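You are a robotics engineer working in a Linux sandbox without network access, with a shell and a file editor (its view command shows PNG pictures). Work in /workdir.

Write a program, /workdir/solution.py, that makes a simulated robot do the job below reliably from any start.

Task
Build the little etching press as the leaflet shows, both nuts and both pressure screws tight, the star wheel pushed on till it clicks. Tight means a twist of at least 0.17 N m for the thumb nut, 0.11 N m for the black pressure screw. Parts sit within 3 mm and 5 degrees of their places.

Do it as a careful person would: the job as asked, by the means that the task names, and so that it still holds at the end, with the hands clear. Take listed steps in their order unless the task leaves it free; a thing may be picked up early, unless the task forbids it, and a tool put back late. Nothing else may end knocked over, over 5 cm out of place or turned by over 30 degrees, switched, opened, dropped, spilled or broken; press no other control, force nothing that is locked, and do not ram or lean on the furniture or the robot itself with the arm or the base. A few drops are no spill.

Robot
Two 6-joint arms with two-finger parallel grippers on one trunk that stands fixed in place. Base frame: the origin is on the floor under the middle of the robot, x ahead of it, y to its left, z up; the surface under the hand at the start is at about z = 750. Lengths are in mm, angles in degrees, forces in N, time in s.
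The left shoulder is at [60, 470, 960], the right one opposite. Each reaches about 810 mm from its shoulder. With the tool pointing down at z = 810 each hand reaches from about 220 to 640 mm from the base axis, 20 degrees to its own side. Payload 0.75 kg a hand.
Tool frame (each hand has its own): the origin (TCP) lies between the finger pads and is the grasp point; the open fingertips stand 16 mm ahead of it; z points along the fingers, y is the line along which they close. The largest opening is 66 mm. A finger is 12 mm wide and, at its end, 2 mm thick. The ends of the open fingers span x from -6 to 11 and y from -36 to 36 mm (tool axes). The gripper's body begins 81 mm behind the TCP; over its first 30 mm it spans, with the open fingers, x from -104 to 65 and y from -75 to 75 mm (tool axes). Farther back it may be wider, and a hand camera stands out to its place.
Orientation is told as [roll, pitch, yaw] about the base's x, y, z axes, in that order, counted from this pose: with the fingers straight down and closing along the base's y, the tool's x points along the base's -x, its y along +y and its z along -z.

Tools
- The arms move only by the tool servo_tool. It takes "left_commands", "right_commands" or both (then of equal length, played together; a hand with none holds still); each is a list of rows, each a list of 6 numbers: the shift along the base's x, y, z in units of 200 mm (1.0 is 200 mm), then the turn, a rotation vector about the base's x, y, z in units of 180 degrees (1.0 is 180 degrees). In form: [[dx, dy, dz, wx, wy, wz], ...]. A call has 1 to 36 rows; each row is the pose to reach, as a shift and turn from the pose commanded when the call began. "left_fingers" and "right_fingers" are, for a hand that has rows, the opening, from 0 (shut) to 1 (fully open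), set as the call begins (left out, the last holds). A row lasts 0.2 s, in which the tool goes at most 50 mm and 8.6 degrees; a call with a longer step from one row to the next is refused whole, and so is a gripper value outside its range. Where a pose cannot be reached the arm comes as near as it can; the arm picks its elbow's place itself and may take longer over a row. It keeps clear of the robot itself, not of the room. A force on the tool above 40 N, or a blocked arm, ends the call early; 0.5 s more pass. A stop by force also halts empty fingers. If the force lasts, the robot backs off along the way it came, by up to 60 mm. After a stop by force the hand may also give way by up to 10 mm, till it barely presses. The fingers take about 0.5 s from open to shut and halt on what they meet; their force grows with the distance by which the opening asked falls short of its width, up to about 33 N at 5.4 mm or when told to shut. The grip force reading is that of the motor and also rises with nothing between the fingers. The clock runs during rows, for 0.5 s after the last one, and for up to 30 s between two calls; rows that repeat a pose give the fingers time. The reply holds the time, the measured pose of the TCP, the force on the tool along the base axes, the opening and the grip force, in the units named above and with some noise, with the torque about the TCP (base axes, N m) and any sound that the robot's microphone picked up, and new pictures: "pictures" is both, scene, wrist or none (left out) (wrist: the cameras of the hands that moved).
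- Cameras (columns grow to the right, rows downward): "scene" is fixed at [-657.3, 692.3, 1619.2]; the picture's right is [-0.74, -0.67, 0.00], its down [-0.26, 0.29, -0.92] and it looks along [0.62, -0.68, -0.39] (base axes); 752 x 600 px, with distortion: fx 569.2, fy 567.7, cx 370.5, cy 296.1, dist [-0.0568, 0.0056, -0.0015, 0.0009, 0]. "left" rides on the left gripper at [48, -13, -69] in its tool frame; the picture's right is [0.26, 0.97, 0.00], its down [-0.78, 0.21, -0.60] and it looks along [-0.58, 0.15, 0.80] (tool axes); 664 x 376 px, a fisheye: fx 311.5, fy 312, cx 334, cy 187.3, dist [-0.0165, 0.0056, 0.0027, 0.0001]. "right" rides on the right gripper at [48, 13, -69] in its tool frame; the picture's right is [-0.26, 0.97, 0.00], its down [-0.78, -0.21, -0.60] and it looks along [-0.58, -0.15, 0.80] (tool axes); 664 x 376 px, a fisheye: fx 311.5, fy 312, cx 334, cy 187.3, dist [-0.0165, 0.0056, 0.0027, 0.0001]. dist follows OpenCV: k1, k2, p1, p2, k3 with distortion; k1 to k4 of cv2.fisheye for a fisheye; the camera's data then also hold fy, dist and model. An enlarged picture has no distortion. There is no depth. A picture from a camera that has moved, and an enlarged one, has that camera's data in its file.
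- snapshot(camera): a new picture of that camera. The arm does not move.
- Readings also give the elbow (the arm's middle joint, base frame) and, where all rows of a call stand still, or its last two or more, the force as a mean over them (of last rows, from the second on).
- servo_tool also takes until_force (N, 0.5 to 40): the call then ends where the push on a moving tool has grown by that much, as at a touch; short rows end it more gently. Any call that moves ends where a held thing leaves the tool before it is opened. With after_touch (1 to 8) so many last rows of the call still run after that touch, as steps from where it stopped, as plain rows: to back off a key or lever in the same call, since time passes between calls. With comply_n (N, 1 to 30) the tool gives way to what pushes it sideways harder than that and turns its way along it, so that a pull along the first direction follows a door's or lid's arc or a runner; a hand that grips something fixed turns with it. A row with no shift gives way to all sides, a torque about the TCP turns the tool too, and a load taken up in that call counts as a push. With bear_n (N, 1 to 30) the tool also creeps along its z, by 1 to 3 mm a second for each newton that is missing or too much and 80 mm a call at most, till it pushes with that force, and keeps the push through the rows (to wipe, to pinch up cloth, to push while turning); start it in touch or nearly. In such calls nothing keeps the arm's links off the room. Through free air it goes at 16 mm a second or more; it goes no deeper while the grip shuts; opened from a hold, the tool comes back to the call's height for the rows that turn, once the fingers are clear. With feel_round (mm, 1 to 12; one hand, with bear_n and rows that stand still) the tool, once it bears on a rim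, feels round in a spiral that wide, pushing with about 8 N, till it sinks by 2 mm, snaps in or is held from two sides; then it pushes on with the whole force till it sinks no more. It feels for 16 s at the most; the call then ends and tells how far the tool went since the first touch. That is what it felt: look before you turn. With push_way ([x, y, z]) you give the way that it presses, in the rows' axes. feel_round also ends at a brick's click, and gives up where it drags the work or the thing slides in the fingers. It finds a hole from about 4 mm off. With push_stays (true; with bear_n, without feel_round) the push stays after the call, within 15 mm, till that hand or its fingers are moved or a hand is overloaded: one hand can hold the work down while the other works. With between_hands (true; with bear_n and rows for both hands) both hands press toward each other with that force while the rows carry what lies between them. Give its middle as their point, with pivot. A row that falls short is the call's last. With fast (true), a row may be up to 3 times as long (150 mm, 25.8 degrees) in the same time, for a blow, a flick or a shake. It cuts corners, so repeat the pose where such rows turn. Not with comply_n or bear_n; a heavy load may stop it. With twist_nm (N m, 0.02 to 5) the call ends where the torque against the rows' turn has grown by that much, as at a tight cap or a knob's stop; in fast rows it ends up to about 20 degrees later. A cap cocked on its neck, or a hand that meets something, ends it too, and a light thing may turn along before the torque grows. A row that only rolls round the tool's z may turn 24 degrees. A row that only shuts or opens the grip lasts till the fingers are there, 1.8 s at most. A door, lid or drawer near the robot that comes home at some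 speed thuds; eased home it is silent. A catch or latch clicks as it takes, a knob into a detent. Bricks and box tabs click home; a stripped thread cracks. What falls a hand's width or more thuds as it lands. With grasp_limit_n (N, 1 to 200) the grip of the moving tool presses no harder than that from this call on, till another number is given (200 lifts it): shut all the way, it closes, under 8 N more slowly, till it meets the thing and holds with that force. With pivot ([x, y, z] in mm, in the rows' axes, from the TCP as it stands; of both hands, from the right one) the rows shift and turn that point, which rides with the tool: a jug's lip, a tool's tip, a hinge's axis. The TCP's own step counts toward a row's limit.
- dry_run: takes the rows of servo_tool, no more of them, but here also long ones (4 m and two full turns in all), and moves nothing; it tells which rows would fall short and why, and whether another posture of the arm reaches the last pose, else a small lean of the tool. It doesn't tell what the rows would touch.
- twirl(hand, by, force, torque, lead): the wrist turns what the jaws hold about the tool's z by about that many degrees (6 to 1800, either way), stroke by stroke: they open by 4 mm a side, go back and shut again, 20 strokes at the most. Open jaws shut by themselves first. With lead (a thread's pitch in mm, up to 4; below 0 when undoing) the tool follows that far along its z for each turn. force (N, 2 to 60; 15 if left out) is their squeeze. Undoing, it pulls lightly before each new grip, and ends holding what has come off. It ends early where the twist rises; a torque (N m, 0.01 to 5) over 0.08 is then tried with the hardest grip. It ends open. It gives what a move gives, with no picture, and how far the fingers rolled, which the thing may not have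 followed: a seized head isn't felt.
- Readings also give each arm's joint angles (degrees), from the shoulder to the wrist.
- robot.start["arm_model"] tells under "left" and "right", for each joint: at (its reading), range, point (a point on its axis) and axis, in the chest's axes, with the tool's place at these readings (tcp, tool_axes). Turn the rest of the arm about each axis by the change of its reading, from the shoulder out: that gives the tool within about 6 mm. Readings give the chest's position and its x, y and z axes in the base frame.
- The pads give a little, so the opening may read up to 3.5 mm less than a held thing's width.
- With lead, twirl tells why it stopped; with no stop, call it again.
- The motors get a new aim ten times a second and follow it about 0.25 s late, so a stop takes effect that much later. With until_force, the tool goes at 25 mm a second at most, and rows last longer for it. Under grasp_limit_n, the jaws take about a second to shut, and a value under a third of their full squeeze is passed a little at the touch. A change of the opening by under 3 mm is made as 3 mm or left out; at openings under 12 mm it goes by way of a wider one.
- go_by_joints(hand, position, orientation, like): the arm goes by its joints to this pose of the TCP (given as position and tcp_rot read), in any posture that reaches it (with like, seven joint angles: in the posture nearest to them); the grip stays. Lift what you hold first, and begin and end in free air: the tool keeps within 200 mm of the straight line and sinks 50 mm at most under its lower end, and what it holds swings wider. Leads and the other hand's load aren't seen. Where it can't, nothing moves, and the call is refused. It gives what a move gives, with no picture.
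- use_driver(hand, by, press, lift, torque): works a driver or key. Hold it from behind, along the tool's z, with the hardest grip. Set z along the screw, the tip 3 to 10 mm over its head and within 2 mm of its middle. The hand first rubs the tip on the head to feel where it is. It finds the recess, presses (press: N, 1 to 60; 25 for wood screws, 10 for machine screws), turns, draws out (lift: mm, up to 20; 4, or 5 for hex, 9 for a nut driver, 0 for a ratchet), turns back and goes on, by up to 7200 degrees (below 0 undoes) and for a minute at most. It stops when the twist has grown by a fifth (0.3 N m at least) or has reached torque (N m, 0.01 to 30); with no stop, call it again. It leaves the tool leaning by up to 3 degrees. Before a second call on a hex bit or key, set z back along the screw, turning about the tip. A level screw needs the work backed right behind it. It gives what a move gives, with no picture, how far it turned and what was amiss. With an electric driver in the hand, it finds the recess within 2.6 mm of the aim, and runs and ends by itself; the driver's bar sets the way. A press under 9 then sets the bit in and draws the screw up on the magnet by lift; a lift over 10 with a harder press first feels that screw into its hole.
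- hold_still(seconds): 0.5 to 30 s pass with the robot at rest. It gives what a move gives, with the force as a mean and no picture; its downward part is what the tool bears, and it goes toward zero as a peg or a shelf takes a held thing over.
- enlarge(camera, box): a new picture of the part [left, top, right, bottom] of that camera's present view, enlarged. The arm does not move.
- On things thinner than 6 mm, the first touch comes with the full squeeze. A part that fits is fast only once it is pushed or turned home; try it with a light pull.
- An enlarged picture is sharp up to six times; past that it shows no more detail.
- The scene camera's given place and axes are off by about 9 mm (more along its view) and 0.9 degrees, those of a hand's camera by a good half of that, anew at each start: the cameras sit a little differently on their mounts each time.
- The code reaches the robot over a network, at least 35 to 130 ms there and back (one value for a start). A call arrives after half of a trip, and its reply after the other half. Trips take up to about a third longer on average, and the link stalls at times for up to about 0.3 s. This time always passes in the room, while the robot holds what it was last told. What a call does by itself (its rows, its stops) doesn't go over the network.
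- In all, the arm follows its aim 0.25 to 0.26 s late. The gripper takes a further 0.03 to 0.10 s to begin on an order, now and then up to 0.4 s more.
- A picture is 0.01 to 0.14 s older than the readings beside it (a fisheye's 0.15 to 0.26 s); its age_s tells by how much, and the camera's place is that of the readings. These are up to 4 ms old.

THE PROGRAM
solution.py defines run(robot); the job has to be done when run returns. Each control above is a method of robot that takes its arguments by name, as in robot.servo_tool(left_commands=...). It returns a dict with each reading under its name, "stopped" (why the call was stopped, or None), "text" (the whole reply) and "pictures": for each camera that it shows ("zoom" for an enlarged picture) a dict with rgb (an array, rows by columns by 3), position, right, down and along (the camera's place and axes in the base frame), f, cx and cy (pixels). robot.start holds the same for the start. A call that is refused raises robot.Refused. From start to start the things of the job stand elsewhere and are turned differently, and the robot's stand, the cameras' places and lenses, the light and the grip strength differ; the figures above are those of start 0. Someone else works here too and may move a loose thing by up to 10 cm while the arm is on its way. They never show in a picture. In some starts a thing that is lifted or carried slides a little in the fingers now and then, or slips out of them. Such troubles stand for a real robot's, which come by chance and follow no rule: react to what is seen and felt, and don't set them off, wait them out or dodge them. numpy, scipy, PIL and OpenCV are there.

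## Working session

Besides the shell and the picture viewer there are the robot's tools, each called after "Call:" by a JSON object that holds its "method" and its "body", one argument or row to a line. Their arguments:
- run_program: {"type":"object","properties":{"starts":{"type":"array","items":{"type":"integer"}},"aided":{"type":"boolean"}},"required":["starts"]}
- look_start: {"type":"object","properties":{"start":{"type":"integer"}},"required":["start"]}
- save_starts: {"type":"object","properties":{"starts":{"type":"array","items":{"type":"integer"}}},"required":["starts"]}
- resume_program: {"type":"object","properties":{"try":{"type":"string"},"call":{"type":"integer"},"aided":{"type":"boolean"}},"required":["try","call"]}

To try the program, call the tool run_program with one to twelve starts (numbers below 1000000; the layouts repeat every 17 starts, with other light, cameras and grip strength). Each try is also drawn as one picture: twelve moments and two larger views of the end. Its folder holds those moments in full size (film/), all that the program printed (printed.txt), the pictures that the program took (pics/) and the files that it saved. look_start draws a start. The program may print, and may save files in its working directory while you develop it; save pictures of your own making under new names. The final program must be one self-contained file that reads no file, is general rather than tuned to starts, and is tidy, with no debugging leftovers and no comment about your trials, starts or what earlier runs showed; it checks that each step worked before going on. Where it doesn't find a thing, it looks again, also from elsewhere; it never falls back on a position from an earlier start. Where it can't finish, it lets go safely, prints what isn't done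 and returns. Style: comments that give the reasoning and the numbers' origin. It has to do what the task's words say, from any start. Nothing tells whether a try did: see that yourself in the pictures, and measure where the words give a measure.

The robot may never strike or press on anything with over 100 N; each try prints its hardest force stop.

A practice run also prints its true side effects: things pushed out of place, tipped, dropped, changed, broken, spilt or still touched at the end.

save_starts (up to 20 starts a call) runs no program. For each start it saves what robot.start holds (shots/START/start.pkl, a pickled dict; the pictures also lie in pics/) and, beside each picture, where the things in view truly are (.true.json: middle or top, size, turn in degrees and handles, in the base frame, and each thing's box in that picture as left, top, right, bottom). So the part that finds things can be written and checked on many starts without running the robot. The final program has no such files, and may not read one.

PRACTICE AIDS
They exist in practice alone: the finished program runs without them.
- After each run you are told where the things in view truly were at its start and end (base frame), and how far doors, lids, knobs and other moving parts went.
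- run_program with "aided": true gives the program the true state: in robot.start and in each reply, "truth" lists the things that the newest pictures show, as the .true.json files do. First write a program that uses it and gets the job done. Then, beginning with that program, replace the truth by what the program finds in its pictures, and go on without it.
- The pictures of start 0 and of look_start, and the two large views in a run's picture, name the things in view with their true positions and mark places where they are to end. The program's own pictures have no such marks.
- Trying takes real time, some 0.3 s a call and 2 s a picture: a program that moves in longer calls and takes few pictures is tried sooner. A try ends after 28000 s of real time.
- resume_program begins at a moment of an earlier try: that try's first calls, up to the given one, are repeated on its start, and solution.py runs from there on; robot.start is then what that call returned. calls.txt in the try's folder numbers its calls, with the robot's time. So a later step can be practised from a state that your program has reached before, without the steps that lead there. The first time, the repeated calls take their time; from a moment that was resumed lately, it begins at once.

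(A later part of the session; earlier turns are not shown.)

Call:
{"method": "run_program", "body": {
  "starts": [204,205,206,207,208,209,210,211,212,213,214,215]
}}

```text
start 204: the program ran to its end; ended at 2620 s after 1594 calls; force stops 0; side effects: none; picture: runs/058_start204/film.png
truly, at the start (base frame, mm): short bearing block middle [449.0, 49.0, 766.0], turned -59.0 degrees; tall bearing block middle [352.0, 3.0, 773.0], turned 55.0 degrees; guide roller middle [480.0, 190.0, 775.0], turned -90.0 degrees; short bearing block middle [378.0, 246.0, 766.0], turned 168.0 degrees; tall bearing block middle [437.0, -532.0, 763.0], turned 170.0 degrees; guide roller middle [480.0, 255.0, 775.0], turned -90.0 degrees; lower roller middle [485.0, 100.0, 782.0], turned -90.0 degrees; long-shafted roller middle [484.0, -300.0, 782.0], turned -90.0 degrees; little press bed middle [610.0, 180.0, 773.0], turned -90.0 degrees; felt pad middle [385.0, -100.0, 772.0], turned -90.0 degrees; crosshead middle [500.0, -395.0, 773.0], turned -90.0 degrees; thumb nut middle [363.0, -420.0, 767.0], turned 47.0 degrees; thumb nut middle [365.0, -319.0, 767.0], turned 104.0 degrees; black pressure screw middle [417.0, -415.0, 774.0], turned 58.0 degrees; black pressure screw middle [594.0, -508.0, 774.0], turned 44.0 degrees; little star wheel middle [612.0, -345.0, 778.0], turned -90.0 degrees
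truly, at the end (base frame, mm): tall bearing block middle [516.0, -100.0, 852.0], turned 90.0 degrees; guide roller middle [554.0, -171.0, 799.0], turned -90.0 degrees; short bearing block middle [517.0, -100.0, 782.0], turned -90.0 degrees; tall bearing block middle [594.0, -99.0, 852.0], turned 90.0 degrees; guide roller middle [555.0, -27.0, 799.0], turned 90.0 degrees; lower roller middle [556.0, -99.0, 792.0], turned -90.0 degrees; long-shafted roller middle [546.0, -99.0, 835.0], turned -90.0 degrees; little press bed middle [556.0, -101.0, 811.0], turned -90.0 degrees; felt pad middle [556.0, -100.0, 818.0], turned -90.0 degrees; crosshead middle [555.0, -100.0, 873.0], turned 91.0 degrees; thumb nut middle [516.0, -79.0, 884.0], turned 45.0 degrees; thumb nut middle [594.0, -120.0, 884.0], turned -87.0 degrees; black pressure screw middle [594.0, -99.0, 891.0], turned -98.0 degrees; black pressure screw middle [516.0, -100.0, 891.0], turned -49.0 degrees; little star wheel middle [487.0, -100.0, 835.0], turned 108.0 degrees; blue t-shirt middle [542.0, 691.0, 760.0], its own corners (two of the hem, then the upper outer ends) [[342.0, 841.0, 752.0], [365.0, 530.0, 752.0], [655.0, 479.0, 754.0], [639.0, 864.0, 751.0]], the middle of its top edge [650.0, 691.0, 752.0], 56% lying open
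The press is built.

start 205: the program ran to its end; ended at 2691 s after 1672 calls; force stops 0; side effects: none; picture: runs/058_start205/film.png
truly, at the start (base frame, mm): short bearing block middle [370.0, 195.0, 766.0], turned -117.0 degrees; tall bearing block middle [418.0, -37.0, 773.0], turned -103.0 degrees; guide roller middle [480.0, 340.0, 775.0], turned -90.0 degrees; short bearing block middle [549.0, 464.0, 766.0], turned -176.0 degrees; tall bearing block middle [404.0, -283.0, 773.0], turned -76.0 degrees; guide roller middle [480.0, 405.0, 775.0], turned -90.0 degrees; lower roller middle [485.0, 250.0, 782.0], turned -90.0 degrees; long-shafted roller middle [485.0, -150.0, 782.0], turned -90.0 degrees; little press bed middle [610.0, 330.0, 773.0], turned -90.0 degrees; felt pad middle [385.0, 50.0, 772.0], turned -90.0 degrees; crosshead middle [500.0, -245.0, 773.0], turned -90.0 degrees; thumb nut middle [442.0, 46.0, 767.0], turned 15.0 degrees; thumb nut middle [353.0, -42.0, 767.0], turned -89.0 degrees; black pressure screw middle [383.0, -128.0, 774.0], turned -119.0 degrees; black pressure screw middle [670.0, -283.0, 774.0], turned 73.0 degrees; little star wheel middle [612.0, -195.0, 778.0], turned -90.0 degrees
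truly, at the end (base frame, mm): short bearing block middle [595.0, 48.0, 782.0], turned 89.0 degrees; tall bearing block middle [594.0, 49.0, 852.0], turned 89.0 degrees; guide roller middle [555.0, -23.0, 799.0], turned -91.0 degrees; short bearing block middle [516.0, 50.0, 782.0], turned -91.0 degrees; tall bearing block middle [516.0, 50.0, 852.0], turned -91.0 degrees; guide roller middle [556.0, 121.0, 799.0], turned -91.0 degrees; lower roller middle [556.0, 49.0, 792.0], turned 89.0 degrees; long-shafted roller middle [544.0, 50.0, 835.0], turned -91.0 degrees; little press bed middle [553.0, 49.0, 811.0], turned -92.0 degrees; felt pad middle [554.0, 50.0, 818.0], turned -92.0 degrees; crosshead middle [555.0, 49.0, 873.0], turned 90.0 degrees; thumb nut middle [594.0, 28.0, 884.0], turned -33.0 degrees; thumb nut middle [517.0, 71.0, 884.0], turned -62.0 degrees; black pressure screw middle [516.0, 49.0, 891.0], turned 165.0 degrees; black pressure screw middle [594.0, 49.0, 891.0], turned -28.0 degrees; little star wheel middle [486.0, 51.0, 835.0], turned 89.0 degrees
The press is built.

start 206: the program ran to its end; ended at 2476 s after 1385 calls; force stops 0; side effects: none; picture: runs/058_start206/film.png
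truly, at the start (base frame, mm): short bearing block middle [323.0, 189.0, 766.0], turned -3.0 degrees; tall bearing block middle [245.0, -200.0, 773.0], turned 62.0 degrees; guide roller middle [380.0, 390.0, 775.0], turned -90.0 degrees; short bearing block middle [294.0, 376.0, 766.0], turned 104.0 degrees; tall bearing block middle [265.0, 14.0, 773.0], turned 177.0 degrees; guide roller middle [380.0, 455.0, 775.0], turned -90.0 degrees; lower roller middle [385.0, 300.0, 782.0], turned -90.0 degrees; long-shafted roller middle [385.0, -100.0, 782.0], turned -90.0 degrees; little press bed middle [510.0, 380.0, 773.0], turned -90.0 degrees; felt pad middle [285.0, 100.0, 772.0], turned -90.0 degrees; crosshead middle [400.0, -195.0, 773.0], turned -90.0 degrees; thumb nut middle [250.0, -266.0, 767.0], turned -4.0 degrees; thumb nut middle [294.0, -56.0, 767.0], turned 1.0 degrees; black pressure screw middle [334.0, -253.0, 774.0], turned 146.0 degrees; little star wheel middle [583.0, -173.0, 771.0], turned 0.0 degrees; little press frame middle [455.0, 100.0, 825.0], turned -90.0 degrees
truly, at the end (base frame, mm): guide roller middle [456.0, 28.0, 799.0], turned 90.0 degrees; guide roller middle [458.0, 172.0, 799.0], turned -90.0 degrees; little press bed middle [457.0, 101.0, 811.0], turned -90.0 degrees; felt pad middle [457.0, 101.0, 818.0], turned 89.0 degrees; crosshead middle [457.0, 101.0, 873.0], turned 90.0 degrees; thumb nut middle [417.0, 121.0, 884.0], turned -29.0 degrees; thumb nut middle [495.0, 79.0, 884.0], turned 3.0 degrees; black pressure screw middle [496.0, 101.0, 891.0], turned -99.0 degrees; black pressure screw middle [418.0, 101.0, 891.0], turned -65.0 degrees; little star wheel middle [389.0, 100.0, 835.0], turned -90.0 degrees
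The press is built.

start 207: the program ran to its end; ended at 2323 s after 1298 calls; force stops 0; side effects: none; picture: runs/058_start207/film.png
truly, at the start (base frame, mm): short bearing block middle [386.0, 51.0, 766.0], turned -38.0 degrees; tall bearing block middle [402.0, -533.0, 763.0], turned -4.0 degrees; guide roller middle [380.0, 190.0, 775.0], turned -90.0 degrees; short bearing block middle [303.0, 241.0, 766.0], turned 135.0 degrees; tall bearing block middle [262.0, -461.0, 773.0], turned -70.0 degrees; guide roller middle [380.0, 255.0, 775.0], turned -90.0 degrees; lower roller middle [385.0, 100.0, 782.0], turned -90.0 degrees; long-shafted roller middle [384.0, -300.0, 782.0], turned -90.0 degrees; little press bed middle [510.0, 180.0, 773.0], turned -90.0 degrees; felt pad middle [285.0, -100.0, 772.0], turned -90.0 degrees; crosshead middle [400.0, -395.0, 773.0], turned -90.0 degrees; thumb nut middle [242.0, -226.0, 767.0], turned 60.0 degrees; thumb nut middle [291.0, -191.0, 767.0], turned -103.0 degrees; black pressure screw middle [413.0, -487.0, 775.0], turned 117.0 degrees; black pressure screw middle [536.0, -251.0, 775.0], turned -16.0 degrees; little star wheel middle [583.0, -412.0, 771.0], turned 7.0 degrees
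truly, at the end (base frame, mm): short bearing block middle [417.0, -100.0, 782.0], turned -90.0 degrees; tall bearing block middle [495.0, -99.0, 852.0], turned -90.0 degrees; guide roller middle [456.0, -28.0, 799.0], turned -90.0 degrees; tall bearing block middle [417.0, -99.0, 852.0], turned -90.0 degrees; guide roller middle [457.0, -171.0, 799.0], turned -90.0 degrees; lower roller middle [455.0, -100.0, 792.0], turned 90.0 degrees; long-shafted roller middle [446.0, -100.0, 835.0], turned -90.0 degrees; little press bed middle [457.0, -100.0, 811.0], turned -90.0 degrees; felt pad middle [458.0, -99.0, 818.0], turned 91.0 degrees; crosshead middle [456.0, -99.0, 873.0], turned -90.0 degrees; thumb nut middle [496.0, -120.0, 884.0], turned 29.0 degrees; thumb nut middle [418.0, -78.0, 884.0], turned -117.0 degrees; black pressure screw middle [495.0, -99.0, 891.0], turned 146.0 degrees; black pressure screw middle [417.0, -99.0, 891.0], turned -86.0 degrees; little star wheel middle [388.0, -99.0, 835.0], turned 90.0 degrees; blue t-shirt middle [442.0, 691.0, 760.0], its own corners (two of the hem, then the upper outer ends) [[242.0, 842.0, 752.0], [265.0, 530.0, 752.0], [555.0, 479.0, 754.0], [539.0, 864.0, 751.0]], the middle of its top edge [550.0, 691.0, 752.0], 56% lying open
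The press is built.

start 208: the program ran to its end; ended at 920 s after 630 calls; force stops 0; side effects: none; picture: runs/058_start208/film.png
truly, at the start (base frame, mm): short bearing block middle [316.0, -9.0, 766.0], turned 178.0 degrees; tall bearing block middle [307.0, -431.0, 773.0], turned 57.0 degrees; guide roller middle [430.0, 140.0, 775.0], turned -90.0 degrees; short bearing block middle [418.0, 288.0, 756.0], turned 82.0 degrees; tall bearing block middle [404.0, -174.0, 773.0], turned 118.0 degrees; guide roller middle [430.0, 205.0, 775.0], turned -90.0 degrees; lower roller middle [435.0, 50.0, 782.0], turned -90.0 degrees; long-shafted roller middle [435.0, -350.0, 782.0], turned -90.0 degrees; little press bed middle [560.0, 130.0, 773.0], turned -90.0 degrees; felt pad middle [335.0, -150.0, 772.0], turned -90.0 degrees; crosshead middle [450.0, -445.0, 773.0], turned -90.0 degrees; thumb nut middle [383.0, -278.0, 767.0], turned 75.0 degrees; thumb nut middle [306.0, -507.0, 767.0], turned -109.0 degrees; black pressure screw middle [277.0, -574.0, 764.0], turned -144.0 degrees; black pressure screw middle [482.0, -561.0, 766.0], turned -158.0 degrees; little star wheel middle [562.0, -395.0, 778.0], turned -90.0 degrees
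truly, at the end (base frame, mm): short bearing block middle [544.0, -150.0, 782.0], turned -90.0 degrees; tall bearing block middle [307.0, -431.0, 773.0], turned 57.0 degrees; guide roller middle [506.0, -222.0, 799.0], turned -90.0 degrees; short bearing block middle [466.0, -150.0, 782.0], turned -90.0 degrees; tall bearing block middle [404.0, -174.0, 773.0], turned 118.0 degrees; guide roller middle [506.0, -77.0, 799.0], turned 90.0 degrees; lower roller middle [506.0, -150.0, 792.0], turned -90.0 degrees; long-shafted roller middle [435.0, -350.0, 782.0], turned -90.0 degrees; little press bed middle [506.0, -263.0, 798.0], turned 90.0 degrees; felt pad middle [335.0, -150.0, 772.0], turned -90.0 degrees; crosshead middle [450.0, -445.0, 773.0], turned -90.0 degrees; thumb nut middle [383.0, -278.0, 767.0], turned 75.0 degrees; thumb nut middle [306.0, -507.0, 767.0], turned -109.0 degrees; black pressure screw middle [277.0, -574.0, 764.0], turned -144.0 degrees; black pressure screw middle [482.0, -561.0, 766.0], turned -158.0 degrees; little star wheel middle [562.0, -395.0, 778.0], turned -90.0 degrees
Stopped, as the bed cannot be rolled to the middle. Not done: bed, felt, long-shafted roller, far tall block, near tall block, crosshead, far thumb nut, near thumb nut, look at bed and felt, far pressure screw, near pressure screw, star wheel, last look at bed and felt

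start 209: the program ran to its end; ended at 2765 s after 1727 calls; force stops 0; side effects: none; picture: runs/058_start209/film.png
truly, at the start (base frame, mm): short bearing block middle [343.0, 143.0, 766.0], turned -9.0 degrees; tall bearing block middle [365.0, -444.0, 759.0], turned 39.0 degrees; guide roller middle [480.0, 290.0, 775.0], turned -90.0 degrees; short bearing block middle [371.0, 341.0, 766.0], turned -78.0 degrees; tall bearing block middle [469.0, -155.0, 773.0], turned 23.0 degrees; guide roller middle [480.0, 355.0, 775.0], turned -90.0 degrees; lower roller middle [485.0, 200.0, 782.0], turned -90.0 degrees; long-shafted roller middle [484.0, -200.0, 782.0], turned -90.0 degrees; little press bed middle [610.0, 280.0, 773.0], turned -90.0 degrees; felt pad middle [385.0, 0.0, 772.0], turned -90.0 degrees; crosshead middle [500.0, -295.0, 773.0], turned -90.0 degrees; thumb nut middle [458.0, -397.0, 767.0], turned 167.0 degrees; thumb nut middle [441.0, -110.0, 767.0], turned 156.0 degrees; black pressure screw middle [575.0, -150.0, 774.0], turned -91.0 degrees; little star wheel middle [632.0, -332.0, 778.0], turned -178.0 degrees; little press work board middle [500.0, 0.0, 763.0], turned -90.0 degrees
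truly, at the end (base frame, mm): guide roller middle [560.0, 70.0, 799.0], turned -90.0 degrees; short bearing block middle [520.0, -2.0, 782.0], turned 90.0 degrees; tall bearing block middle [521.0, -2.0, 852.0], turned 90.0 degrees; guide roller middle [560.0, -74.0, 799.0], turned -91.0 degrees; lower roller middle [559.0, -2.0, 792.0], turned -91.0 degrees; long-shafted roller middle [551.0, -2.0, 835.0], turned -91.0 degrees; little press bed middle [560.0, -2.0, 811.0], turned -90.0 degrees; felt pad middle [560.0, -2.0, 818.0], turned -91.0 degrees; crosshead middle [559.0, -3.0, 873.0], turned -90.0 degrees; thumb nut middle [598.0, -23.0, 884.0], turned 79.0 degrees; thumb nut middle [521.0, 19.0, 884.0], turned -166.0 degrees; black pressure screw middle [598.0, -3.0, 891.0], turned 114.0 degrees; black pressure screw middle [520.0, -2.0, 891.0], turned 159.0 degrees; little star wheel middle [492.0, -1.0, 835.0], turned 89.0 degrees; blue t-shirt middle [542.0, 791.0, 760.0], its own corners (two of the hem, then the upper outer ends) [[342.0, 941.0, 752.0], [365.0, 630.0, 752.0], [655.0, 579.0, 754.0], [639.0, 964.0, 751.0]], the middle of its top edge [650.0, 791.0, 752.0], 56% lying open
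The press is built.

start 210: the program ran to its end; ended at 2120 s after 1185 calls; force stops 0; side effects: none; picture: runs/058_start210/film.png
truly, at the start (base frame, mm): short bearing block middle [392.0, 25.0, 766.0], turned 6.0 degrees; tall bearing block middle [298.0, -453.0, 773.0], turned 166.0 degrees; guide roller middle [380.0, 190.0, 775.0], turned -90.0 degrees; short bearing block middle [258.0, 254.0, 766.0], turned -108.0 degrees; tall bearing block middle [244.0, -510.0, 773.0], turned -144.0 degrees; guide roller middle [380.0, 255.0, 775.0], turned -90.0 degrees; lower roller middle [385.0, 100.0, 782.0], turned -90.0 degrees; long-shafted roller middle [384.0, -300.0, 782.0], turned -90.0 degrees; little press bed middle [510.0, 180.0, 773.0], turned -90.0 degrees; felt pad middle [285.0, -100.0, 772.0], turned -90.0 degrees; crosshead middle [400.0, -395.0, 773.0], turned -90.0 degrees; thumb nut middle [309.0, -367.0, 767.0], turned -70.0 degrees; thumb nut middle [360.0, -174.0, 767.0], turned 144.0 degrees; black pressure screw middle [381.0, -225.0, 774.0], turned -99.0 degrees; black pressure screw middle [532.0, -493.0, 774.0], turned -54.0 degrees; little star wheel middle [515.0, -271.0, 778.0], turned 87.0 degrees
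truly, at the end (base frame, mm): short bearing block middle [494.0, -101.0, 782.0], turned 90.0 degrees; tall bearing block middle [495.0, -101.0, 852.0], turned 90.0 degrees; guide roller middle [456.0, -173.0, 799.0], turned 90.0 degrees; short bearing block middle [417.0, -100.0, 782.0], turned -90.0 degrees; tall bearing block middle [417.0, -100.0, 852.0], turned 90.0 degrees; guide roller middle [457.0, -29.0, 799.0], turned 90.0 degrees; lower roller middle [456.0, -101.0, 792.0], turned 89.0 degrees; long-shafted roller middle [447.0, -100.0, 835.0], turned -90.0 degrees; little press bed middle [454.0, -100.0, 811.0], turned -90.0 degrees; felt pad middle [457.0, -101.0, 818.0], turned -90.0 degrees; crosshead middle [456.0, -101.0, 873.0], turned -90.0 degrees; thumb nut middle [416.0, -80.0, 884.0], turned -100.0 degrees; thumb nut middle [494.0, -122.0, 884.0], turned 128.0 degrees; black pressure screw middle [417.0, -100.0, 891.0], turned 171.0 degrees; black pressure screw middle [495.0, -101.0, 891.0], turned 159.0 degrees; little star wheel middle [388.0, -100.0, 835.0], turned -90.0 degrees
The press is built.

start 211: the program ran to its end; ended at 2527 s after 1490 calls; force stops 0; side effects: none; picture: runs/058_start211/film.png
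truly, at the start (base frame, mm): short bearing block middle [351.0, 79.0, 766.0], turned 121.0 degrees; tall bearing block middle [328.0, -115.0, 773.0], turned 153.0 degrees; guide roller middle [380.0, 290.0, 775.0], turned -90.0 degrees; short bearing block middle [452.0, 241.0, 766.0], turned -20.0 degrees; tall bearing block middle [413.0, -409.0, 773.0], turned -33.0 degrees; guide roller middle [380.0, 355.0, 775.0], turned -90.0 degrees; lower roller middle [385.0, 200.0, 782.0], turned -90.0 degrees; long-shafted roller middle [384.0, -200.0, 782.0], turned -90.0 degrees; little press bed middle [510.0, 280.0, 773.0], turned -90.0 degrees; felt pad middle [285.0, 0.0, 772.0], turned -90.0 degrees; crosshead middle [400.0, -295.0, 773.0], turned -90.0 degrees; thumb nut middle [522.0, -430.0, 759.0], turned 13.0 degrees; thumb nut middle [326.0, -365.0, 767.0], turned 139.0 degrees; black pressure screw middle [229.0, -479.0, 764.0], turned 84.0 degrees; black pressure screw middle [486.0, -349.0, 774.0], turned -50.0 degrees; little star wheel middle [512.0, -245.0, 778.0], turned -90.0 degrees
truly, at the end (base frame, mm): short bearing block middle [419.0, 2.0, 782.0], turned 90.0 degrees; tall bearing block middle [419.0, 2.0, 852.0], turned -90.0 degrees; guide roller middle [458.0, 74.0, 799.0], turned -90.0 degrees; lower roller middle [458.0, 2.0, 792.0], turned -90.0 degrees; long-shafted roller middle [449.0, 2.0, 835.0], turned -90.0 degrees; little press bed middle [458.0, 3.0, 811.0], turned 90.0 degrees; felt pad middle [457.0, 3.0, 818.0], turned -91.0 degrees; crosshead middle [457.0, 1.0, 873.0], turned 90.0 degrees; thumb nut middle [497.0, -19.0, 884.0], turned 134.0 degrees; thumb nut middle [419.0, 23.0, 884.0], turned -21.0 degrees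; black pressure screw middle [418.0, 1.0, 891.0], turned 15.0 degrees; black pressure screw middle [496.0, 1.0, 891.0], turned -29.0 degrees; little star wheel middle [391.0, 3.0, 835.0], turned -91.0 degrees; blue t-shirt middle [442.0, 791.0, 760.0], its own corners (two of the hem, then the upper outer ends) [[242.0, 942.0, 752.0], [265.0, 630.0, 752.0], [555.0, 579.0, 754.0], [539.0, 964.0, 751.0]], the middle of its top edge [550.0, 791.0, 752.0], 56% lying open
The press is built.

start 212: the program ran to its end; ended at 2276 s after 1341 calls; force stops 0; side effects: none; picture: runs/058_start212/film.png
truly, at the start (base frame, mm): short bearing block middle [405.0, 246.0, 766.0], turned 46.0 degrees; tall bearing block middle [257.0, -260.0, 773.0], turned -129.0 degrees; guide roller middle [380.0, 390.0, 775.0], turned -90.0 degrees; short bearing block middle [284.0, 451.0, 766.0], turned 25.0 degrees; tall bearing block middle [412.0, -258.0, 773.0], turned -35.0 degrees; guide roller middle [380.0, 455.0, 775.0], turned -90.0 degrees; lower roller middle [385.0, 300.0, 782.0], turned -90.0 degrees; long-shafted roller middle [385.0, -100.0, 782.0], turned -90.0 degrees; little press bed middle [510.0, 380.0, 773.0], turned -90.0 degrees; felt pad middle [285.0, 100.0, 772.0], turned -90.0 degrees; crosshead middle [400.0, -195.0, 773.0], turned -90.0 degrees; thumb nut middle [330.0, 3.0, 767.0], turned 143.0 degrees; thumb nut middle [246.0, -75.0, 767.0], turned -72.0 degrees; black pressure screw middle [286.0, -185.0, 774.0], turned -176.0 degrees; little star wheel middle [512.0, -145.0, 778.0], turned -90.0 degrees; little press frame middle [455.0, 100.0, 825.0], turned -90.0 degrees
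truly, at the end (base frame, mm): short bearing block middle [419.0, 98.0, 782.0], turned -90.0 degrees; tall bearing block middle [419.0, 98.0, 852.0], turned 90.0 degrees; guide roller middle [457.0, 26.0, 799.0], turned 90.0 degrees; guide roller middle [457.0, 170.0, 799.0], turned -90.0 degrees; lower roller middle [459.0, 98.0, 792.0], turned -90.0 degrees; long-shafted roller middle [448.0, 99.0, 835.0], turned -90.0 degrees; little press bed middle [456.0, 97.0, 811.0], turned -90.0 degrees; felt pad middle [458.0, 98.0, 818.0], turned 90.0 degrees; crosshead middle [457.0, 98.0, 873.0], turned -90.0 degrees; thumb nut middle [418.0, 120.0, 884.0], turned 129.0 degrees; thumb nut middle [496.0, 77.0, 884.0], turned -88.0 degrees; black pressure screw middle [496.0, 98.0, 891.0], turned -159.0 degrees; black pressure screw middle [418.0, 98.0, 891.0], turned -173.0 degrees; little star wheel middle [389.0, 98.0, 835.0], turned -89.0 degrees; blue t-shirt middle [442.0, 891.0, 760.0], its own corners (two of the hem, then the upper outer ends) [[242.0, 1042.0, 752.0], [265.0, 730.0, 752.0], [554.0, 679.0, 754.0], [539.0, 1064.0, 751.0]], the middle of its top edge [550.0, 892.0, 752.0], 56% lying open
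The press is built.

start 213: the program ran to its end; ended at 2567 s after 1462 calls; force stops 0; side effects: none; picture: runs/058_start213/film.png
truly, at the start (base frame, mm): short bearing block middle [414.0, 277.0, 766.0], turned 147.0 degrees; tall bearing block middle [327.0, 32.0, 773.0], turned -133.0 degrees; guide roller middle [430.0, 440.0, 775.0], turned -90.0 degrees; short bearing block middle [468.0, 542.0, 766.0], turned -141.0 degrees; tall bearing block middle [287.0, 232.0, 772.0], turned -179.0 degrees; guide roller middle [430.0, 505.0, 775.0], turned -90.0 degrees; lower roller middle [435.0, 350.0, 782.0], turned -90.0 degrees; long-shafted roller middle [434.0, -50.0, 782.0], turned -90.0 degrees; little press bed middle [560.0, 430.0, 773.0], turned -90.0 degrees; felt pad middle [335.0, 150.0, 772.0], turned -90.0 degrees; crosshead middle [450.0, -145.0, 773.0], turned -90.0 degrees; thumb nut middle [385.0, 48.0, 767.0], turned -178.0 degrees; thumb nut middle [329.0, -282.0, 762.0], turned 178.0 degrees; black pressure screw middle [315.0, -155.0, 774.0], turned -71.0 degrees; black pressure screw middle [710.0, -212.0, 760.0], turned -72.0 degrees; little star wheel middle [562.0, -95.0, 778.0], turned -90.0 degrees
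truly, at the end (base frame, mm): short bearing block middle [467.0, 147.0, 782.0], turned -89.0 degrees; tall bearing block middle [467.0, 148.0, 852.0], turned 91.0 degrees; guide roller middle [505.0, 220.0, 799.0], turned -89.0 degrees; short bearing block middle [545.0, 149.0, 782.0], turned -89.0 degrees; tall bearing block middle [545.0, 149.0, 852.0], turned -89.0 degrees; guide roller middle [507.0, 76.0, 799.0], turned 91.0 degrees; lower roller middle [506.0, 148.0, 792.0], turned -89.0 degrees; long-shafted roller middle [496.0, 148.0, 835.0], turned -89.0 degrees; little press bed middle [506.0, 148.0, 811.0], turned -89.0 degrees; felt pad middle [506.0, 150.0, 818.0], turned 91.0 degrees; crosshead middle [505.0, 148.0, 873.0], turned 91.0 degrees; thumb nut middle [545.0, 128.0, 884.0], turned 65.0 degrees; thumb nut middle [467.0, 168.0, 884.0], turned -14.0 degrees; black pressure screw middle [544.0, 149.0, 891.0], turned -170.0 degrees; black pressure screw middle [466.0, 147.0, 891.0], turned -134.0 degrees; little star wheel middle [437.0, 146.0, 835.0], turned 91.0 degrees
The press is built.

start 214: the program ran to its end; ended at 2527 s after 1396 calls; force stops 0; side effects: none; picture: runs/058_start214/film.png
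truly, at the start (base frame, mm): short bearing block middle [349.0, 241.0, 766.0], turned 136.0 degrees; tall bearing block middle [289.0, -69.0, 773.0], turned -107.0 degrees; guide roller middle [430.0, 440.0, 775.0], turned -90.0 degrees; short bearing block middle [343.0, 445.0, 766.0], turned -84.0 degrees; tall bearing block middle [483.0, -288.0, 759.0], turned -41.0 degrees; guide roller middle [430.0, 505.0, 775.0], turned -90.0 degrees; lower roller middle [435.0, 350.0, 782.0], turned -90.0 degrees; long-shafted roller middle [435.0, -50.0, 782.0], turned -90.0 degrees; little press bed middle [560.0, 430.0, 773.0], turned -90.0 degrees; felt pad middle [335.0, 150.0, 772.0], turned -90.0 degrees; crosshead middle [450.0, -145.0, 773.0], turned -90.0 degrees; thumb nut middle [394.0, -244.0, 767.0], turned -174.0 degrees; thumb nut middle [345.0, -171.0, 767.0], turned -115.0 degrees; black pressure screw middle [349.0, 37.0, 774.0], turned 141.0 degrees; black pressure screw middle [533.0, -79.0, 774.0], turned -103.0 degrees; little star wheel middle [600.0, -241.0, 778.0], turned 175.0 degrees
truly, at the end (base frame, mm): short bearing block middle [469.0, 148.0, 782.0], turned -90.0 degrees; tall bearing block middle [547.0, 148.0, 852.0], turned -90.0 degrees; guide roller middle [510.0, 220.0, 799.0], turned -90.0 degrees; tall bearing block middle [469.0, 148.0, 852.0], turned 90.0 degrees; guide roller middle [509.0, 76.0, 799.0], turned 90.0 degrees; lower roller middle [509.0, 148.0, 792.0], turned -90.0 degrees; long-shafted roller middle [498.0, 148.0, 835.0], turned -90.0 degrees; little press bed middle [508.0, 148.0, 811.0], turned 90.0 degrees; felt pad middle [508.0, 148.0, 818.0], turned 90.0 degrees; crosshead middle [507.0, 148.0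, 873.0], turned 90.0 degrees; thumb nut middle [469.0, 169.0, 884.0], turned 123.0 degrees; thumb nut middle [547.0, 127.0, 884.0], turned -172.0 degrees; black pressure screw middle [546.0, 148.0, 891.0], turned 45.0 degrees; black pressure screw middle [468.0, 148.0, 891.0], turned 120.0 degrees; little star wheel middle [440.0, 148.0, 835.0], turned -90.0 degrees
The press is built.

start 215: the program ran to its end; ended at 2428 s after 1341 calls; force stops 0; side effects: none; picture: runs/058_start215/film.png
truly, at the start (base frame, mm): short bearing block middle [338.0, 270.0, 766.0], turned -14.0 degrees; tall bearing block middle [313.0, 11.0, 773.0], turned 149.0 degrees; guide roller middle [380.0, 440.0, 775.0], turned -90.0 degrees; short bearing block middle [274.0, 496.0, 766.0], turned 4.0 degrees; tall bearing block middle [254.0, -38.0, 773.0], turned 74.0 degrees; guide roller middle [380.0, 505.0, 775.0], turned -90.0 degrees; lower roller middle [385.0, 350.0, 782.0], turned -90.0 degrees; long-shafted roller middle [384.0, -50.0, 782.0], turned -90.0 degrees; little press bed middle [510.0, 430.0, 773.0], turned -90.0 degrees; felt pad middle [285.0, 150.0, 772.0], turned -90.0 degrees; crosshead middle [400.0, -145.0, 773.0], turned -90.0 degrees; thumb nut middle [312.0, -289.0, 757.0], turned 78.0 degrees; thumb nut middle [398.0, -283.0, 757.0], turned 173.0 degrees; black pressure screw middle [439.0, -292.0, 764.0], turned -88.0 degrees; black pressure screw middle [485.0, -207.0, 775.0], turned 79.0 degrees; little star wheel middle [512.0, -95.0, 778.0], turned -90.0 degrees
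truly, at the end (base frame, mm): tall bearing block middle [496.0, 150.0, 852.0], turned 90.0 degrees; guide roller middle [456.0, 221.0, 799.0], turned -90.0 degrees; short bearing block middle [418.0, 149.0, 782.0], turned -90.0 degrees; tall bearing block middle [418.0, 149.0, 852.0], turned 90.0 degrees; guide roller middle [459.0, 77.0, 799.0], turned 90.0 degrees; lower roller middle [456.0, 150.0, 792.0], turned -90.0 degrees; long-shafted roller middle [446.0, 149.0, 835.0], turned -90.0 degrees; little press bed middle [456.0, 149.0, 811.0], turned -90.0 degrees; felt pad middle [456.0, 148.0, 818.0], turned -90.0 degrees; crosshead middle [457.0, 149.0, 873.0], turned -90.0 degrees; thumb nut middle [496.0, 129.0, 884.0], turned -167.0 degrees; thumb nut middle [418.0, 170.0, 884.0], turned -68.0 degrees; black pressure screw middle [418.0, 149.0, 891.0], turned -74.0 degrees; black pressure screw middle [496.0, 150.0, 891.0], turned 142.0 degrees; little star wheel middle [388.0, 149.0, 835.0], turned 90.0 degrees
The press is built.
```

View /workdir/runs/058_start208/film.png

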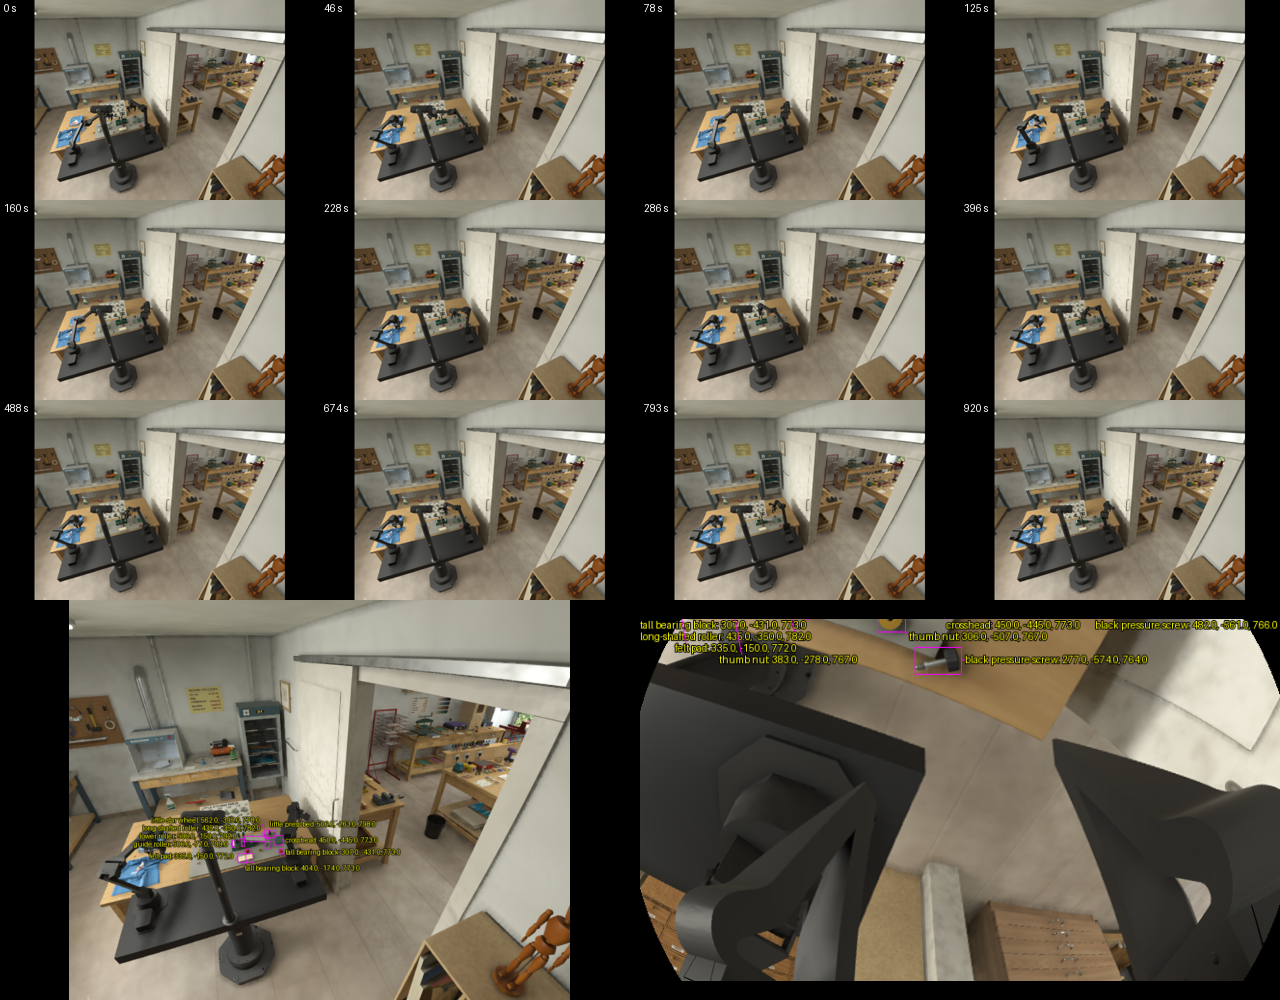

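```bash
cd /workdir; ls runs/058_start208; ls runs/058_start208/pics | wc -l; ls runs/058_start208/pics | tail -5; cat runs/058_start208/printed.txt; sed -n '1,3p' runs/058_start208/calls.txt | cut -c1-300; wc -l runs/058_start208/calls.txt; cat src/80_handling.py
```

```text
calls.txt
film
film.png
pics
printed.txt
solution.py
522
673_zoom.png
676_right.json
676_right.png
677_zoom.json
677_zoom.png
Stopped, as the bed cannot be rolled to the middle. Not done: bed, felt, long-shafted roller, far tall block, near tall block, crosshead, far thumb nut, near thumb nut, look at bed and felt, far pressure screw, near pressure screw, star wheel, last look at bed and felt
1 0.9 s go_by_joints
2 1.0 s dry_run
3 5.0 s servo_tool
630 runs/058_start208/calls.txt


# ---------------------------------------------------------------------------------------------
# Taking and putting.
# ---------------------------------------------------------------------------------------------
def misfit(kind, T, goal):
    """How far the part at T is from the goal, in mm and degrees, whichever way round it lies."""
    turned = length(as_step(inv(goal @ kind.alike) @ T)[:, 3:]).min()
    if kind.round:
        turned = angle((goal @ kind.alike)[:, :3, 2], T[:3, 2]).min()
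    return length(at(T, kind.shape.middle) - at(goal, kind.shape.middle)), turned


def second_thought(kind, fit, picture, blockers):
    """Tries to better a fit in the two cases in which a wrong one scores well."""
    if kind is NUT and fit.score < .72:
        return tipped(kind.shape, fit, picture, blockers)
    if kind in (BED, FELT) and end_score(kind.shape, fit) < .3:
        return lengthwise(kind.shape, fit, picture, blockers)
    return fit


def locate(bench, arm, part, doubt):
    """Looks at a lying part from where the hand is, and corrects its pose. False if it is not there."""
    kind = part.kind
    picture = arm.look(kind.shape, part.T)
    blockers = bench.blockers(part, picture.camera[:3, 3])
    doubts, starts = doubt * np.array([1, 1, 1, 1, 1, 1.5]), [(part.T, span) for span in (1, doubt, 2 * doubt)]
    if part.level:      # little of it shows, and a fit that is free to rise catches on the wrong edges
        part.T, doubts = levelled(part.T, part.level), [3, 10, .3, .1, .1, 2]
        starts = [(part.T @ pose(shift), 2) for shift in grid([-5, -2.5, 0, 2.5, 5], range(-12, 13, 4), [0])]
    fits = [Fit(kind.shape, T, picture, doubts, span, blockers, part.T) for T, span in starts]
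    fits.append(polish(kind.shape, max(fits, key=lambda fit: fit.score), picture, doubts, blockers, part.T))
    if fits[-1].score < (.72 if kind in (SHORT, TALL) else .62) and doubt > 2 and not part.seated:
        again = bench.match(kind, part.middle(), picture, 15)
        fits += [again.fit] if again else []
    fit = max(fits, key=lambda fit: fit.score)
    if not part.level:
        fit = second_thought(kind, fit, picture, blockers)
        fits.append(fit)  # DEV
    note('  locate', kind.name, [round(float(f.score), 2) for f in fits[-5:]], fit.weakest, fit.count, 'moved', as_step(inv(part.T) @ fit.T), 'at', at(fit.T, kind.shape.middle), truth(arm, kind, fit.T))  # DEV
    keep(picture, kind.shape, fit.T, 'locate', blockers, part.T)  # DEV
    if fit.score < kind.sure - .08 or fit.count < 30:
        return False
    part.T, part.fit = fit.T, fit
    return True


def unhidden(bench, part, eye):
    """The share of the part's edges that nothing hides from the eye."""
    P = at(part.T, part.kind.shape.sketch(at(inv(part.T), eye))[0])
    hidden = [shape.hides(at(inv(T), P), at(inv(T), eye)) for shape, T in bench.blockers(part, eye)]
    return 1 - np.any([np.zeros(len(P)), *hidden], 0).mean()


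def view(bench, arm, part, tried=()):
    """Takes the hand to where it sees much of the part, away from the places already tried."""
    site = bench.site()
    q = views(bench.use(arm), site, part.middle(), np.array([110, 190]) + part.kind.shape.radius, 25)[:80]
    costs = [3 * any(length(eye - other) < 70 for other in tried) - 15 * unhidden(bench, part, eye)
             for eye in arm.camera(q)[:, :3, 3]]
    return travel_to_best(arm, site, q, np.array(costs))


def find_again(bench, arm, part):
    """Locates a part from where the hand is, or else from two places that show more of it."""
    tried = []
    while not locate(bench, arm, part, 4 if tried else 2):
        tried.append(arm.camera()[:3, 3])
        if len(tried) > 2 or not view(bench, arm, part, tried):
            return False
    return True


def inspect(bench, arm):
    """Finds how the part sits in the hand. The pads centre it and square it; it may slide or swing between them."""
    part, shape = arm.held, arm.held.kind.shape
    if arm.width < part.width - 6:
        raise Trouble(f'the {part.kind.name} has left the hand')
    picture = arm.look(shape, arm.tool() @ part.grip)
    tool = arm.tool(picture.q)
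    part.T = tool @ part.grip
    blockers, doubt, fits = bench.blockers(part, picture.camera[:3, 3]), [3, 1, 3, 2.5, 7, 2.5], []
    for slips in ([(0, 0, 0)], grid([-4, 0, 4], [-4, 0, 4], [-24, -12, 0, 12, 24])):
        for x, z, swing in slips:
            T = tool @ pose((x, 0, z + 10)) @ turn(Y, swing) @ pose(-10 * Z) @ part.grip
            fits += [Fit(shape, T, picture, doubt, span, blockers, part.T, tool) for span in (.7, 2.5)]
        fit = max(fits, key=lambda fit: fit.score)
        fit = second_thought(part.kind, polish(shape, fit, picture, doubt, blockers, fit.T, tool), picture, blockers)
        fits.append(fit)
        if fit.score > part.kind.sure + .08:
            break
    note('  inspect', part.kind.name, len(fits), fit.score, fit.count, 'slid', as_step(inv(tool) @ fit.T @ inv(part.grip)), 'w', arm.width, 'at', at(fit.T, shape.middle), truth(arm, part.kind, fit.T))  # DEV
    keep(picture, shape, fit.T, 'inspect', blockers, part.T)  # DEV
    if fit.score < .4:
        raise Trouble(f'the {part.kind.name} cannot be made out in the hand')
    part.T, part.grip = fit.T, inv(tool) @ fit.T


def let_go(arm, width):
    """Opens a little and draws the hand back along its own axis, as far as the arm reaches."""
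    arm.set_fingers(min(width + SPARE, OPEN))
    if arm.held:
        arm.held.grip = None
    arm.held, arm.load, arm.bias = None, 0., arm.bias * .5
    line = arm.tool() @ pose(-np.outer(np.arange(5, BACK + 1, 5), Z))
    q = arm.joints(line)
    line = line[np.cumprod(reachable(q, 4) & (abs(np.diff([arm.q, *q], axis=0)).max(1) < 30)) > 0]
    if len(line):
        arm.trace(line, rest=4, learn=0)


def shut_at(arm, T, width):
    """Brings the fingertips to within 2 mm of their place, if a few tries do, and shuts them on a thing."""
    for tries in range(8):
        arm.glide(T, 4, learn=.4 if tries < 2 else .2)
        miss = length(at(arm.tool(), FINGERTIP) - at(T, FINGERTIP))
        note('  at', as_step(inv(T) @ arm.tool()))  # DEV
        if miss < 2 + .3 * tries:
            break
    if miss > 4.5:
        let_go(arm, arm.opening - SPARE)
        raise Trouble('the fingers do not get to their place')
    arm.set_fingers(0)
    arm.opening = width
    note('  shut', arm.width, width, arm.reply[arm.name + '_grasp_force'], as_step(inv(T) @ arm.tool()))  # DEV
    if not -5 < arm.width - width < 2.5:        # the pads give by up to 3.5 mm
        let_go(arm, max(width, arm.width))
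        raise Trouble('the fingers have not shut squarely on the part')


def grasp(bench, arm, part, grip, width):
    """Comes to the part along the tool's axis, looking twice on the way, and shuts the fingers on it."""
    kind, site, planned = part.kind, bench.site(), part.T
    bench.use(arm).set_fingers(min(width + SPARE, OPEN), grasp_limit_n=kind.squeeze)

    def short_of(back):
        return part.T @ grip @ pose(-back * Z)

    for back in (2 * BACK, BACK):
        line = arm.joints(np.array([short_of(b) for b in (BACK, back)]))
        if reachable(line).all() and np.ptp(line, axis=0).max() < 70 and site.clears(arm, line, False).all() \
                and travel(arm, site, line[-1], [arm.joints(short_of(0))]):
            break
    else:
        raise Trouble(f'there is no way to the {kind.name}')
    for back, doubt in ((20, 4), (7, 1.5)):
        if not locate(bench, arm, part, doubt):
            if not find_again(bench, arm, part):
                bench.lose(part)
            raise Trouble(f'the {kind.name} is not where it was')
        if length(as_step(inv(planned @ grip) @ part.T @ grip)) > 14:
            raise Trouble(f'the {kind.name} lies otherwise than was planned for')
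        arm.glide(short_of(back), 8, rest=4)
        note('  near', back, as_step(inv(short_of(back)) @ arm.tool()))  # DEV
    shut_at(arm, short_of(0), width)
    if part.untouched and kind.raised:
        bench.fixtures.append((kind.stand, part.T))
    slid = as_step(inv(arm.tool()) @ part.T @ grip) * [1, 0, 1, 0, 1, 0]      # the pads take out the rest
    part.grip, part.width, part.untouched, arm.held = step(slid) @ inv(grip), width, False, part


def take(bench, arm, part, grip, width):
    grasp(bench, arm, part, grip, width)
    arm.load, part.seated, part.level = part.kind.weight, False, None
    for rise in (min(part.entry + 14, 30), part.entry - 16):     # the first is too short to lift the frame with it
        if rise > 0:
            lifted = pose(rise * Z) @ arm.tool()
            arm.glide(lifted, rest=4)
            note('  lifted', rise, (lifted - arm.tool())[:3, 3])  # DEV
            if (lifted - arm.tool())[2, 3] > 17:
                arm.load = 0.
                arm.glide(arm.tool(), learn=0)
                let_go(arm, width)
                raise Trouble(f'the {part.kind.name} is stuck')
    inspect(bench, arm)


def line_up(bench, arm, plan):
    """Brings the held part before its place. Gives the places, the part's goal and its entry there."""
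    part = arm.held
    for _ in range(4):
        places, i, tool = plan.putting(arm)
        bench.trying = arm, tool
        goal = tool @ part.grip
        if not travel(arm, plan.site, arm.joints(pose(places.out[i]) @ tool)):
            raise Trouble(f'there is no way to bring the {part.kind.name}')
        inspect(bench, arm)
        if places.home is not None:
            before = bench.frame
            if not bench.track_frame(arm):
                continue
            places, goal = places.on(bench.frame @ inv(before)), bench.frame @ inv(before) @ goal
        if length(as_step(inv(tool) @ goal @ inv(part.grip))) < 4:
            return places, goal, length(places.out[i]) - 14
    raise Trouble(f'the {part.kind.name} keeps sliding in the fingers')


def gap(arm, goal, way):
    """How far the held part still has to go along the way."""
    middle = arm.held.kind.shape.middle
    return (at(arm.tool() @ arm.held.grip, middle) - at(goal, middle)) @ way


def feel_round(arm, goal, out, way):
    """With the part resting on a rim, aims it `out` mm from its goal and winds it round that line, by
    up to 2.5 mm and 1.2 degrees. The soft joints make the push a few newtons."""
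    phase = np.linspace(0, 1, 32)
    size, u = np.minimum(1, np.minimum(1.5 * phase, 8 * (1 - phase))), unit(np.cross(way, Y))
    shifts = 2.5 * size[:, None] * at(turn(way, 1080 * phase), u)
    places = pose(goal[:3, 3] + out * way + shifts) @ turn(way, 1.2 * size * np.sin(47 * phase)) @ pose(R=goal[:3, :3])
    arm.trace(places @ inv(arm.held.grip), learn=0)


def bring(arm, goal, out, way, learn=0., **options):
    """Moves the held part to `out` mm from its goal."""
    arm.glide(pose(out * way) @ goal @ inv(arm.held.grip), 5, learn=learn, **options)
    note('    in', out, at(arm.tool() @ arm.held.grip, arm.held.kind.shape.middle) - at(goal, arm.held.kind.shape.middle) - out * way, as_step(arm.tool() @ arm.held.grip @ inv(goal))[3:], np.array(arm.reply[arm.name + '_wrist_force']))  # DEV


def astray(arm, goal, way):
    """By how many mm and degrees the held part is off the line to its goal."""
    T, middle = arm.tool() @ arm.held.grip, arm.held.kind.shape.middle
    return length(np.cross(at(T, middle) - at(goal, middle), way)), length(as_step(inv(goal) @ T)[3:])


def come_near(arm, goal, entry, way):
    """The joints' play leaves each move a little off, so the part nears the mouth in short moves that
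    take out what the last one missed."""
    for n, out in enumerate((9, 6, 3.5, 3.5, 3.5, 3.5, 3.5)):
        bring(arm, goal, entry + out, way, .5 if n < 3 else .3)
        if n > 1 and np.less(astray(arm, goal, way), (1.3 + .15 * n, 1.2)).all():
            return
    if not np.less(astray(arm, goal, way), (3, 2)).all():
        raise Trouble(f'the {arm.held.kind.name} cannot be lined up')


def settle(arm, goal):
    """For a part that nothing guides: each move misses by a millimetre or two, so it moves till one does not."""
    for within in np.linspace(.7, 1.4, 14):
        miss = as_step(inv(goal) @ arm.tool() @ arm.held.grip)
        if length(miss[:2]) < within and abs(miss[5]) < within + .2:
            break
        bring(arm, goal, 0, Z, .25)


def insert(arm, goal, entry, way, leeway):
    """Moves the held part along the way, to within leeway of its goal."""
    come_near(arm, goal, entry, way)
    for out in [*np.arange(entry - 7, 4, -22), .3]:
        bring(arm, goal, out, way, .3 * (1 < out < entry - 20))
        for lead in (1, 3):
            if gap(arm, goal, way) > out + min(leeway, 2.5):
                bring(arm, goal, out - lead, way)
        for _ in range(2):
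            if gap(arm, goal, way) > out + leeway:
                feel_round(arm, goal, gap(arm, goal, way) - 6, way)
                note('    felt round', gap(arm, goal, way))  # DEV
                bring(arm, goal, out - 1, way)
        if gap(arm, goal, way) > out + leeway:
            raise Trouble(f'the {arm.held.kind.name} does not go in')


def sits(bench, part, home, within):
    """Whether the part is within so many mm and degrees of its home in the frame. Nothing can sit lower
    than its seat, so up to 2 mm of that count as the picture's error."""
    goal = bench.frame @ home
    low = np.clip((at(goal, part.kind.shape.middle) - part.middle())[2], 0, 2)
    note('  seated', *misfit(part.kind, pose(low * Z) @ part.T, goal))  # DEV
    return np.less(misfit(part.kind, pose(low * Z) @ part.T, goal), within).all()


def put(bench, arm, places, goal, entry):
    """Puts the held part down there. True if that is its seat and it is seen to sit there."""
    part = arm.held
    leeway = 7 if places.home is None else min(4, entry - 2)
    try:
        insert(arm, goal, entry, places.way, leeway)
        inspect(bench, arm)
        if gap(arm, goal, places.way) > leeway + 1.5:
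            raise Trouble(f'the {part.kind.name} has slid in the fingers instead of going in')
        if part.kind is FELT:
            settle(arm, goal)
    except Trouble:
        bring(arm, goal, entry + 14, places.way, rest=4)
        raise
    let_go(arm, part.width)
    part.T, part.entry = goal, entry
    if places.home is not None:
        alike, home = places.home @ part.kind.alike, inv(bench.frame) @ places.home
        part.T, part.seated = alike[length(as_step(inv(alike) @ goal)[:, 3:]).argmin()], True
        part.entry += goal[2, 3] - part.T[2, 3]
        bench.track_frame(arm)
    if not find_again(bench, arm, part):
        part.seated = False
        bench.lose(part)
        raise Trouble(f'the {part.kind.name} is not where it was put')
    if part.seated and not sits(bench, part, home, places.within):     # a second look, from elsewhere
        part.seated = view(bench, arm, part, [arm.camera()[:3, 3]]) and bench.track_frame(arm) \
            and locate(bench, arm, part, 2) and sits(bench, part, home, places.within)
    return part.seated


def recover(bench):
    """After trouble: notes what has left a hand."""
    for arm in [arm for arm in bench.arms if arm.held]:
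        with suppress(Trouble):
            arm.call('hold_still', seconds=.5)
            if arm.width < arm.held.width - 6:
                arm.held.T = arm.tool() @ arm.held.grip
                bench.lose(arm.held)
                bench.tumbled.add(arm.held.kind)
                arm.held, arm.load = None, 0.
                arm.set_fingers(20)
    if bench.trying:
        bench.failures.append(bench.trying)
    bench.trying = None


def install(bench, kind, seats, shelves=(), finish=put, part=None, tries=20, rescue=Bench.lose):
    """Gets a part of that kind into one of the seats, by as many moves and tries as it takes. Once it
    has begun with a part it keeps to that one, which may be in the seat's way. Without seats, the given
    part is only put aside. Where no grip serves, `rescue` is called; by default it is looked for anew."""
    for _ in range(tries):
        if not seats and part not in bench.parts:
            break
        try:
            arm = next((arm for arm in bench.arms if arm.held), None)
            keep_to = part in bench.parts and not (seats and part.untouched)
            parts = [arm.held] if arm else [part] if keep_to else bench.loose(kind)
            plans = [Plan(bench, part, seats, shelves) for part in parts]
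            plan, part = plans[0], parts[0]
            if not arm:
                (cost, arm, grip, width), plan = min(((p.taking(), p) for p in plans), key=lambda pair: pair[0][0])
                part = plan.part
                if not np.isfinite(cost):
                    bench.cramped.add(kind)
                    rescue(bench, part)
                    raise Trouble(f'no grip gets the {kind.name} to its seat')
                bench.trying = arm, part.T @ grip
                note('take', arm.name, kind.name, 'lean', angle((part.T @ grip)[:3, 2], -Z), 't', arm.reply['t'])  # DEV
                take(bench, arm, part, grip, width)
            places, goal, entry = line_up(bench, arm, plan)
            if (put if places.home is None else finish)(bench, arm, places, goal, entry) or not seats:
                return part
        except Trouble:
            recover(bench)
    raise Trouble(f'the {kind.name} is not in place')
```

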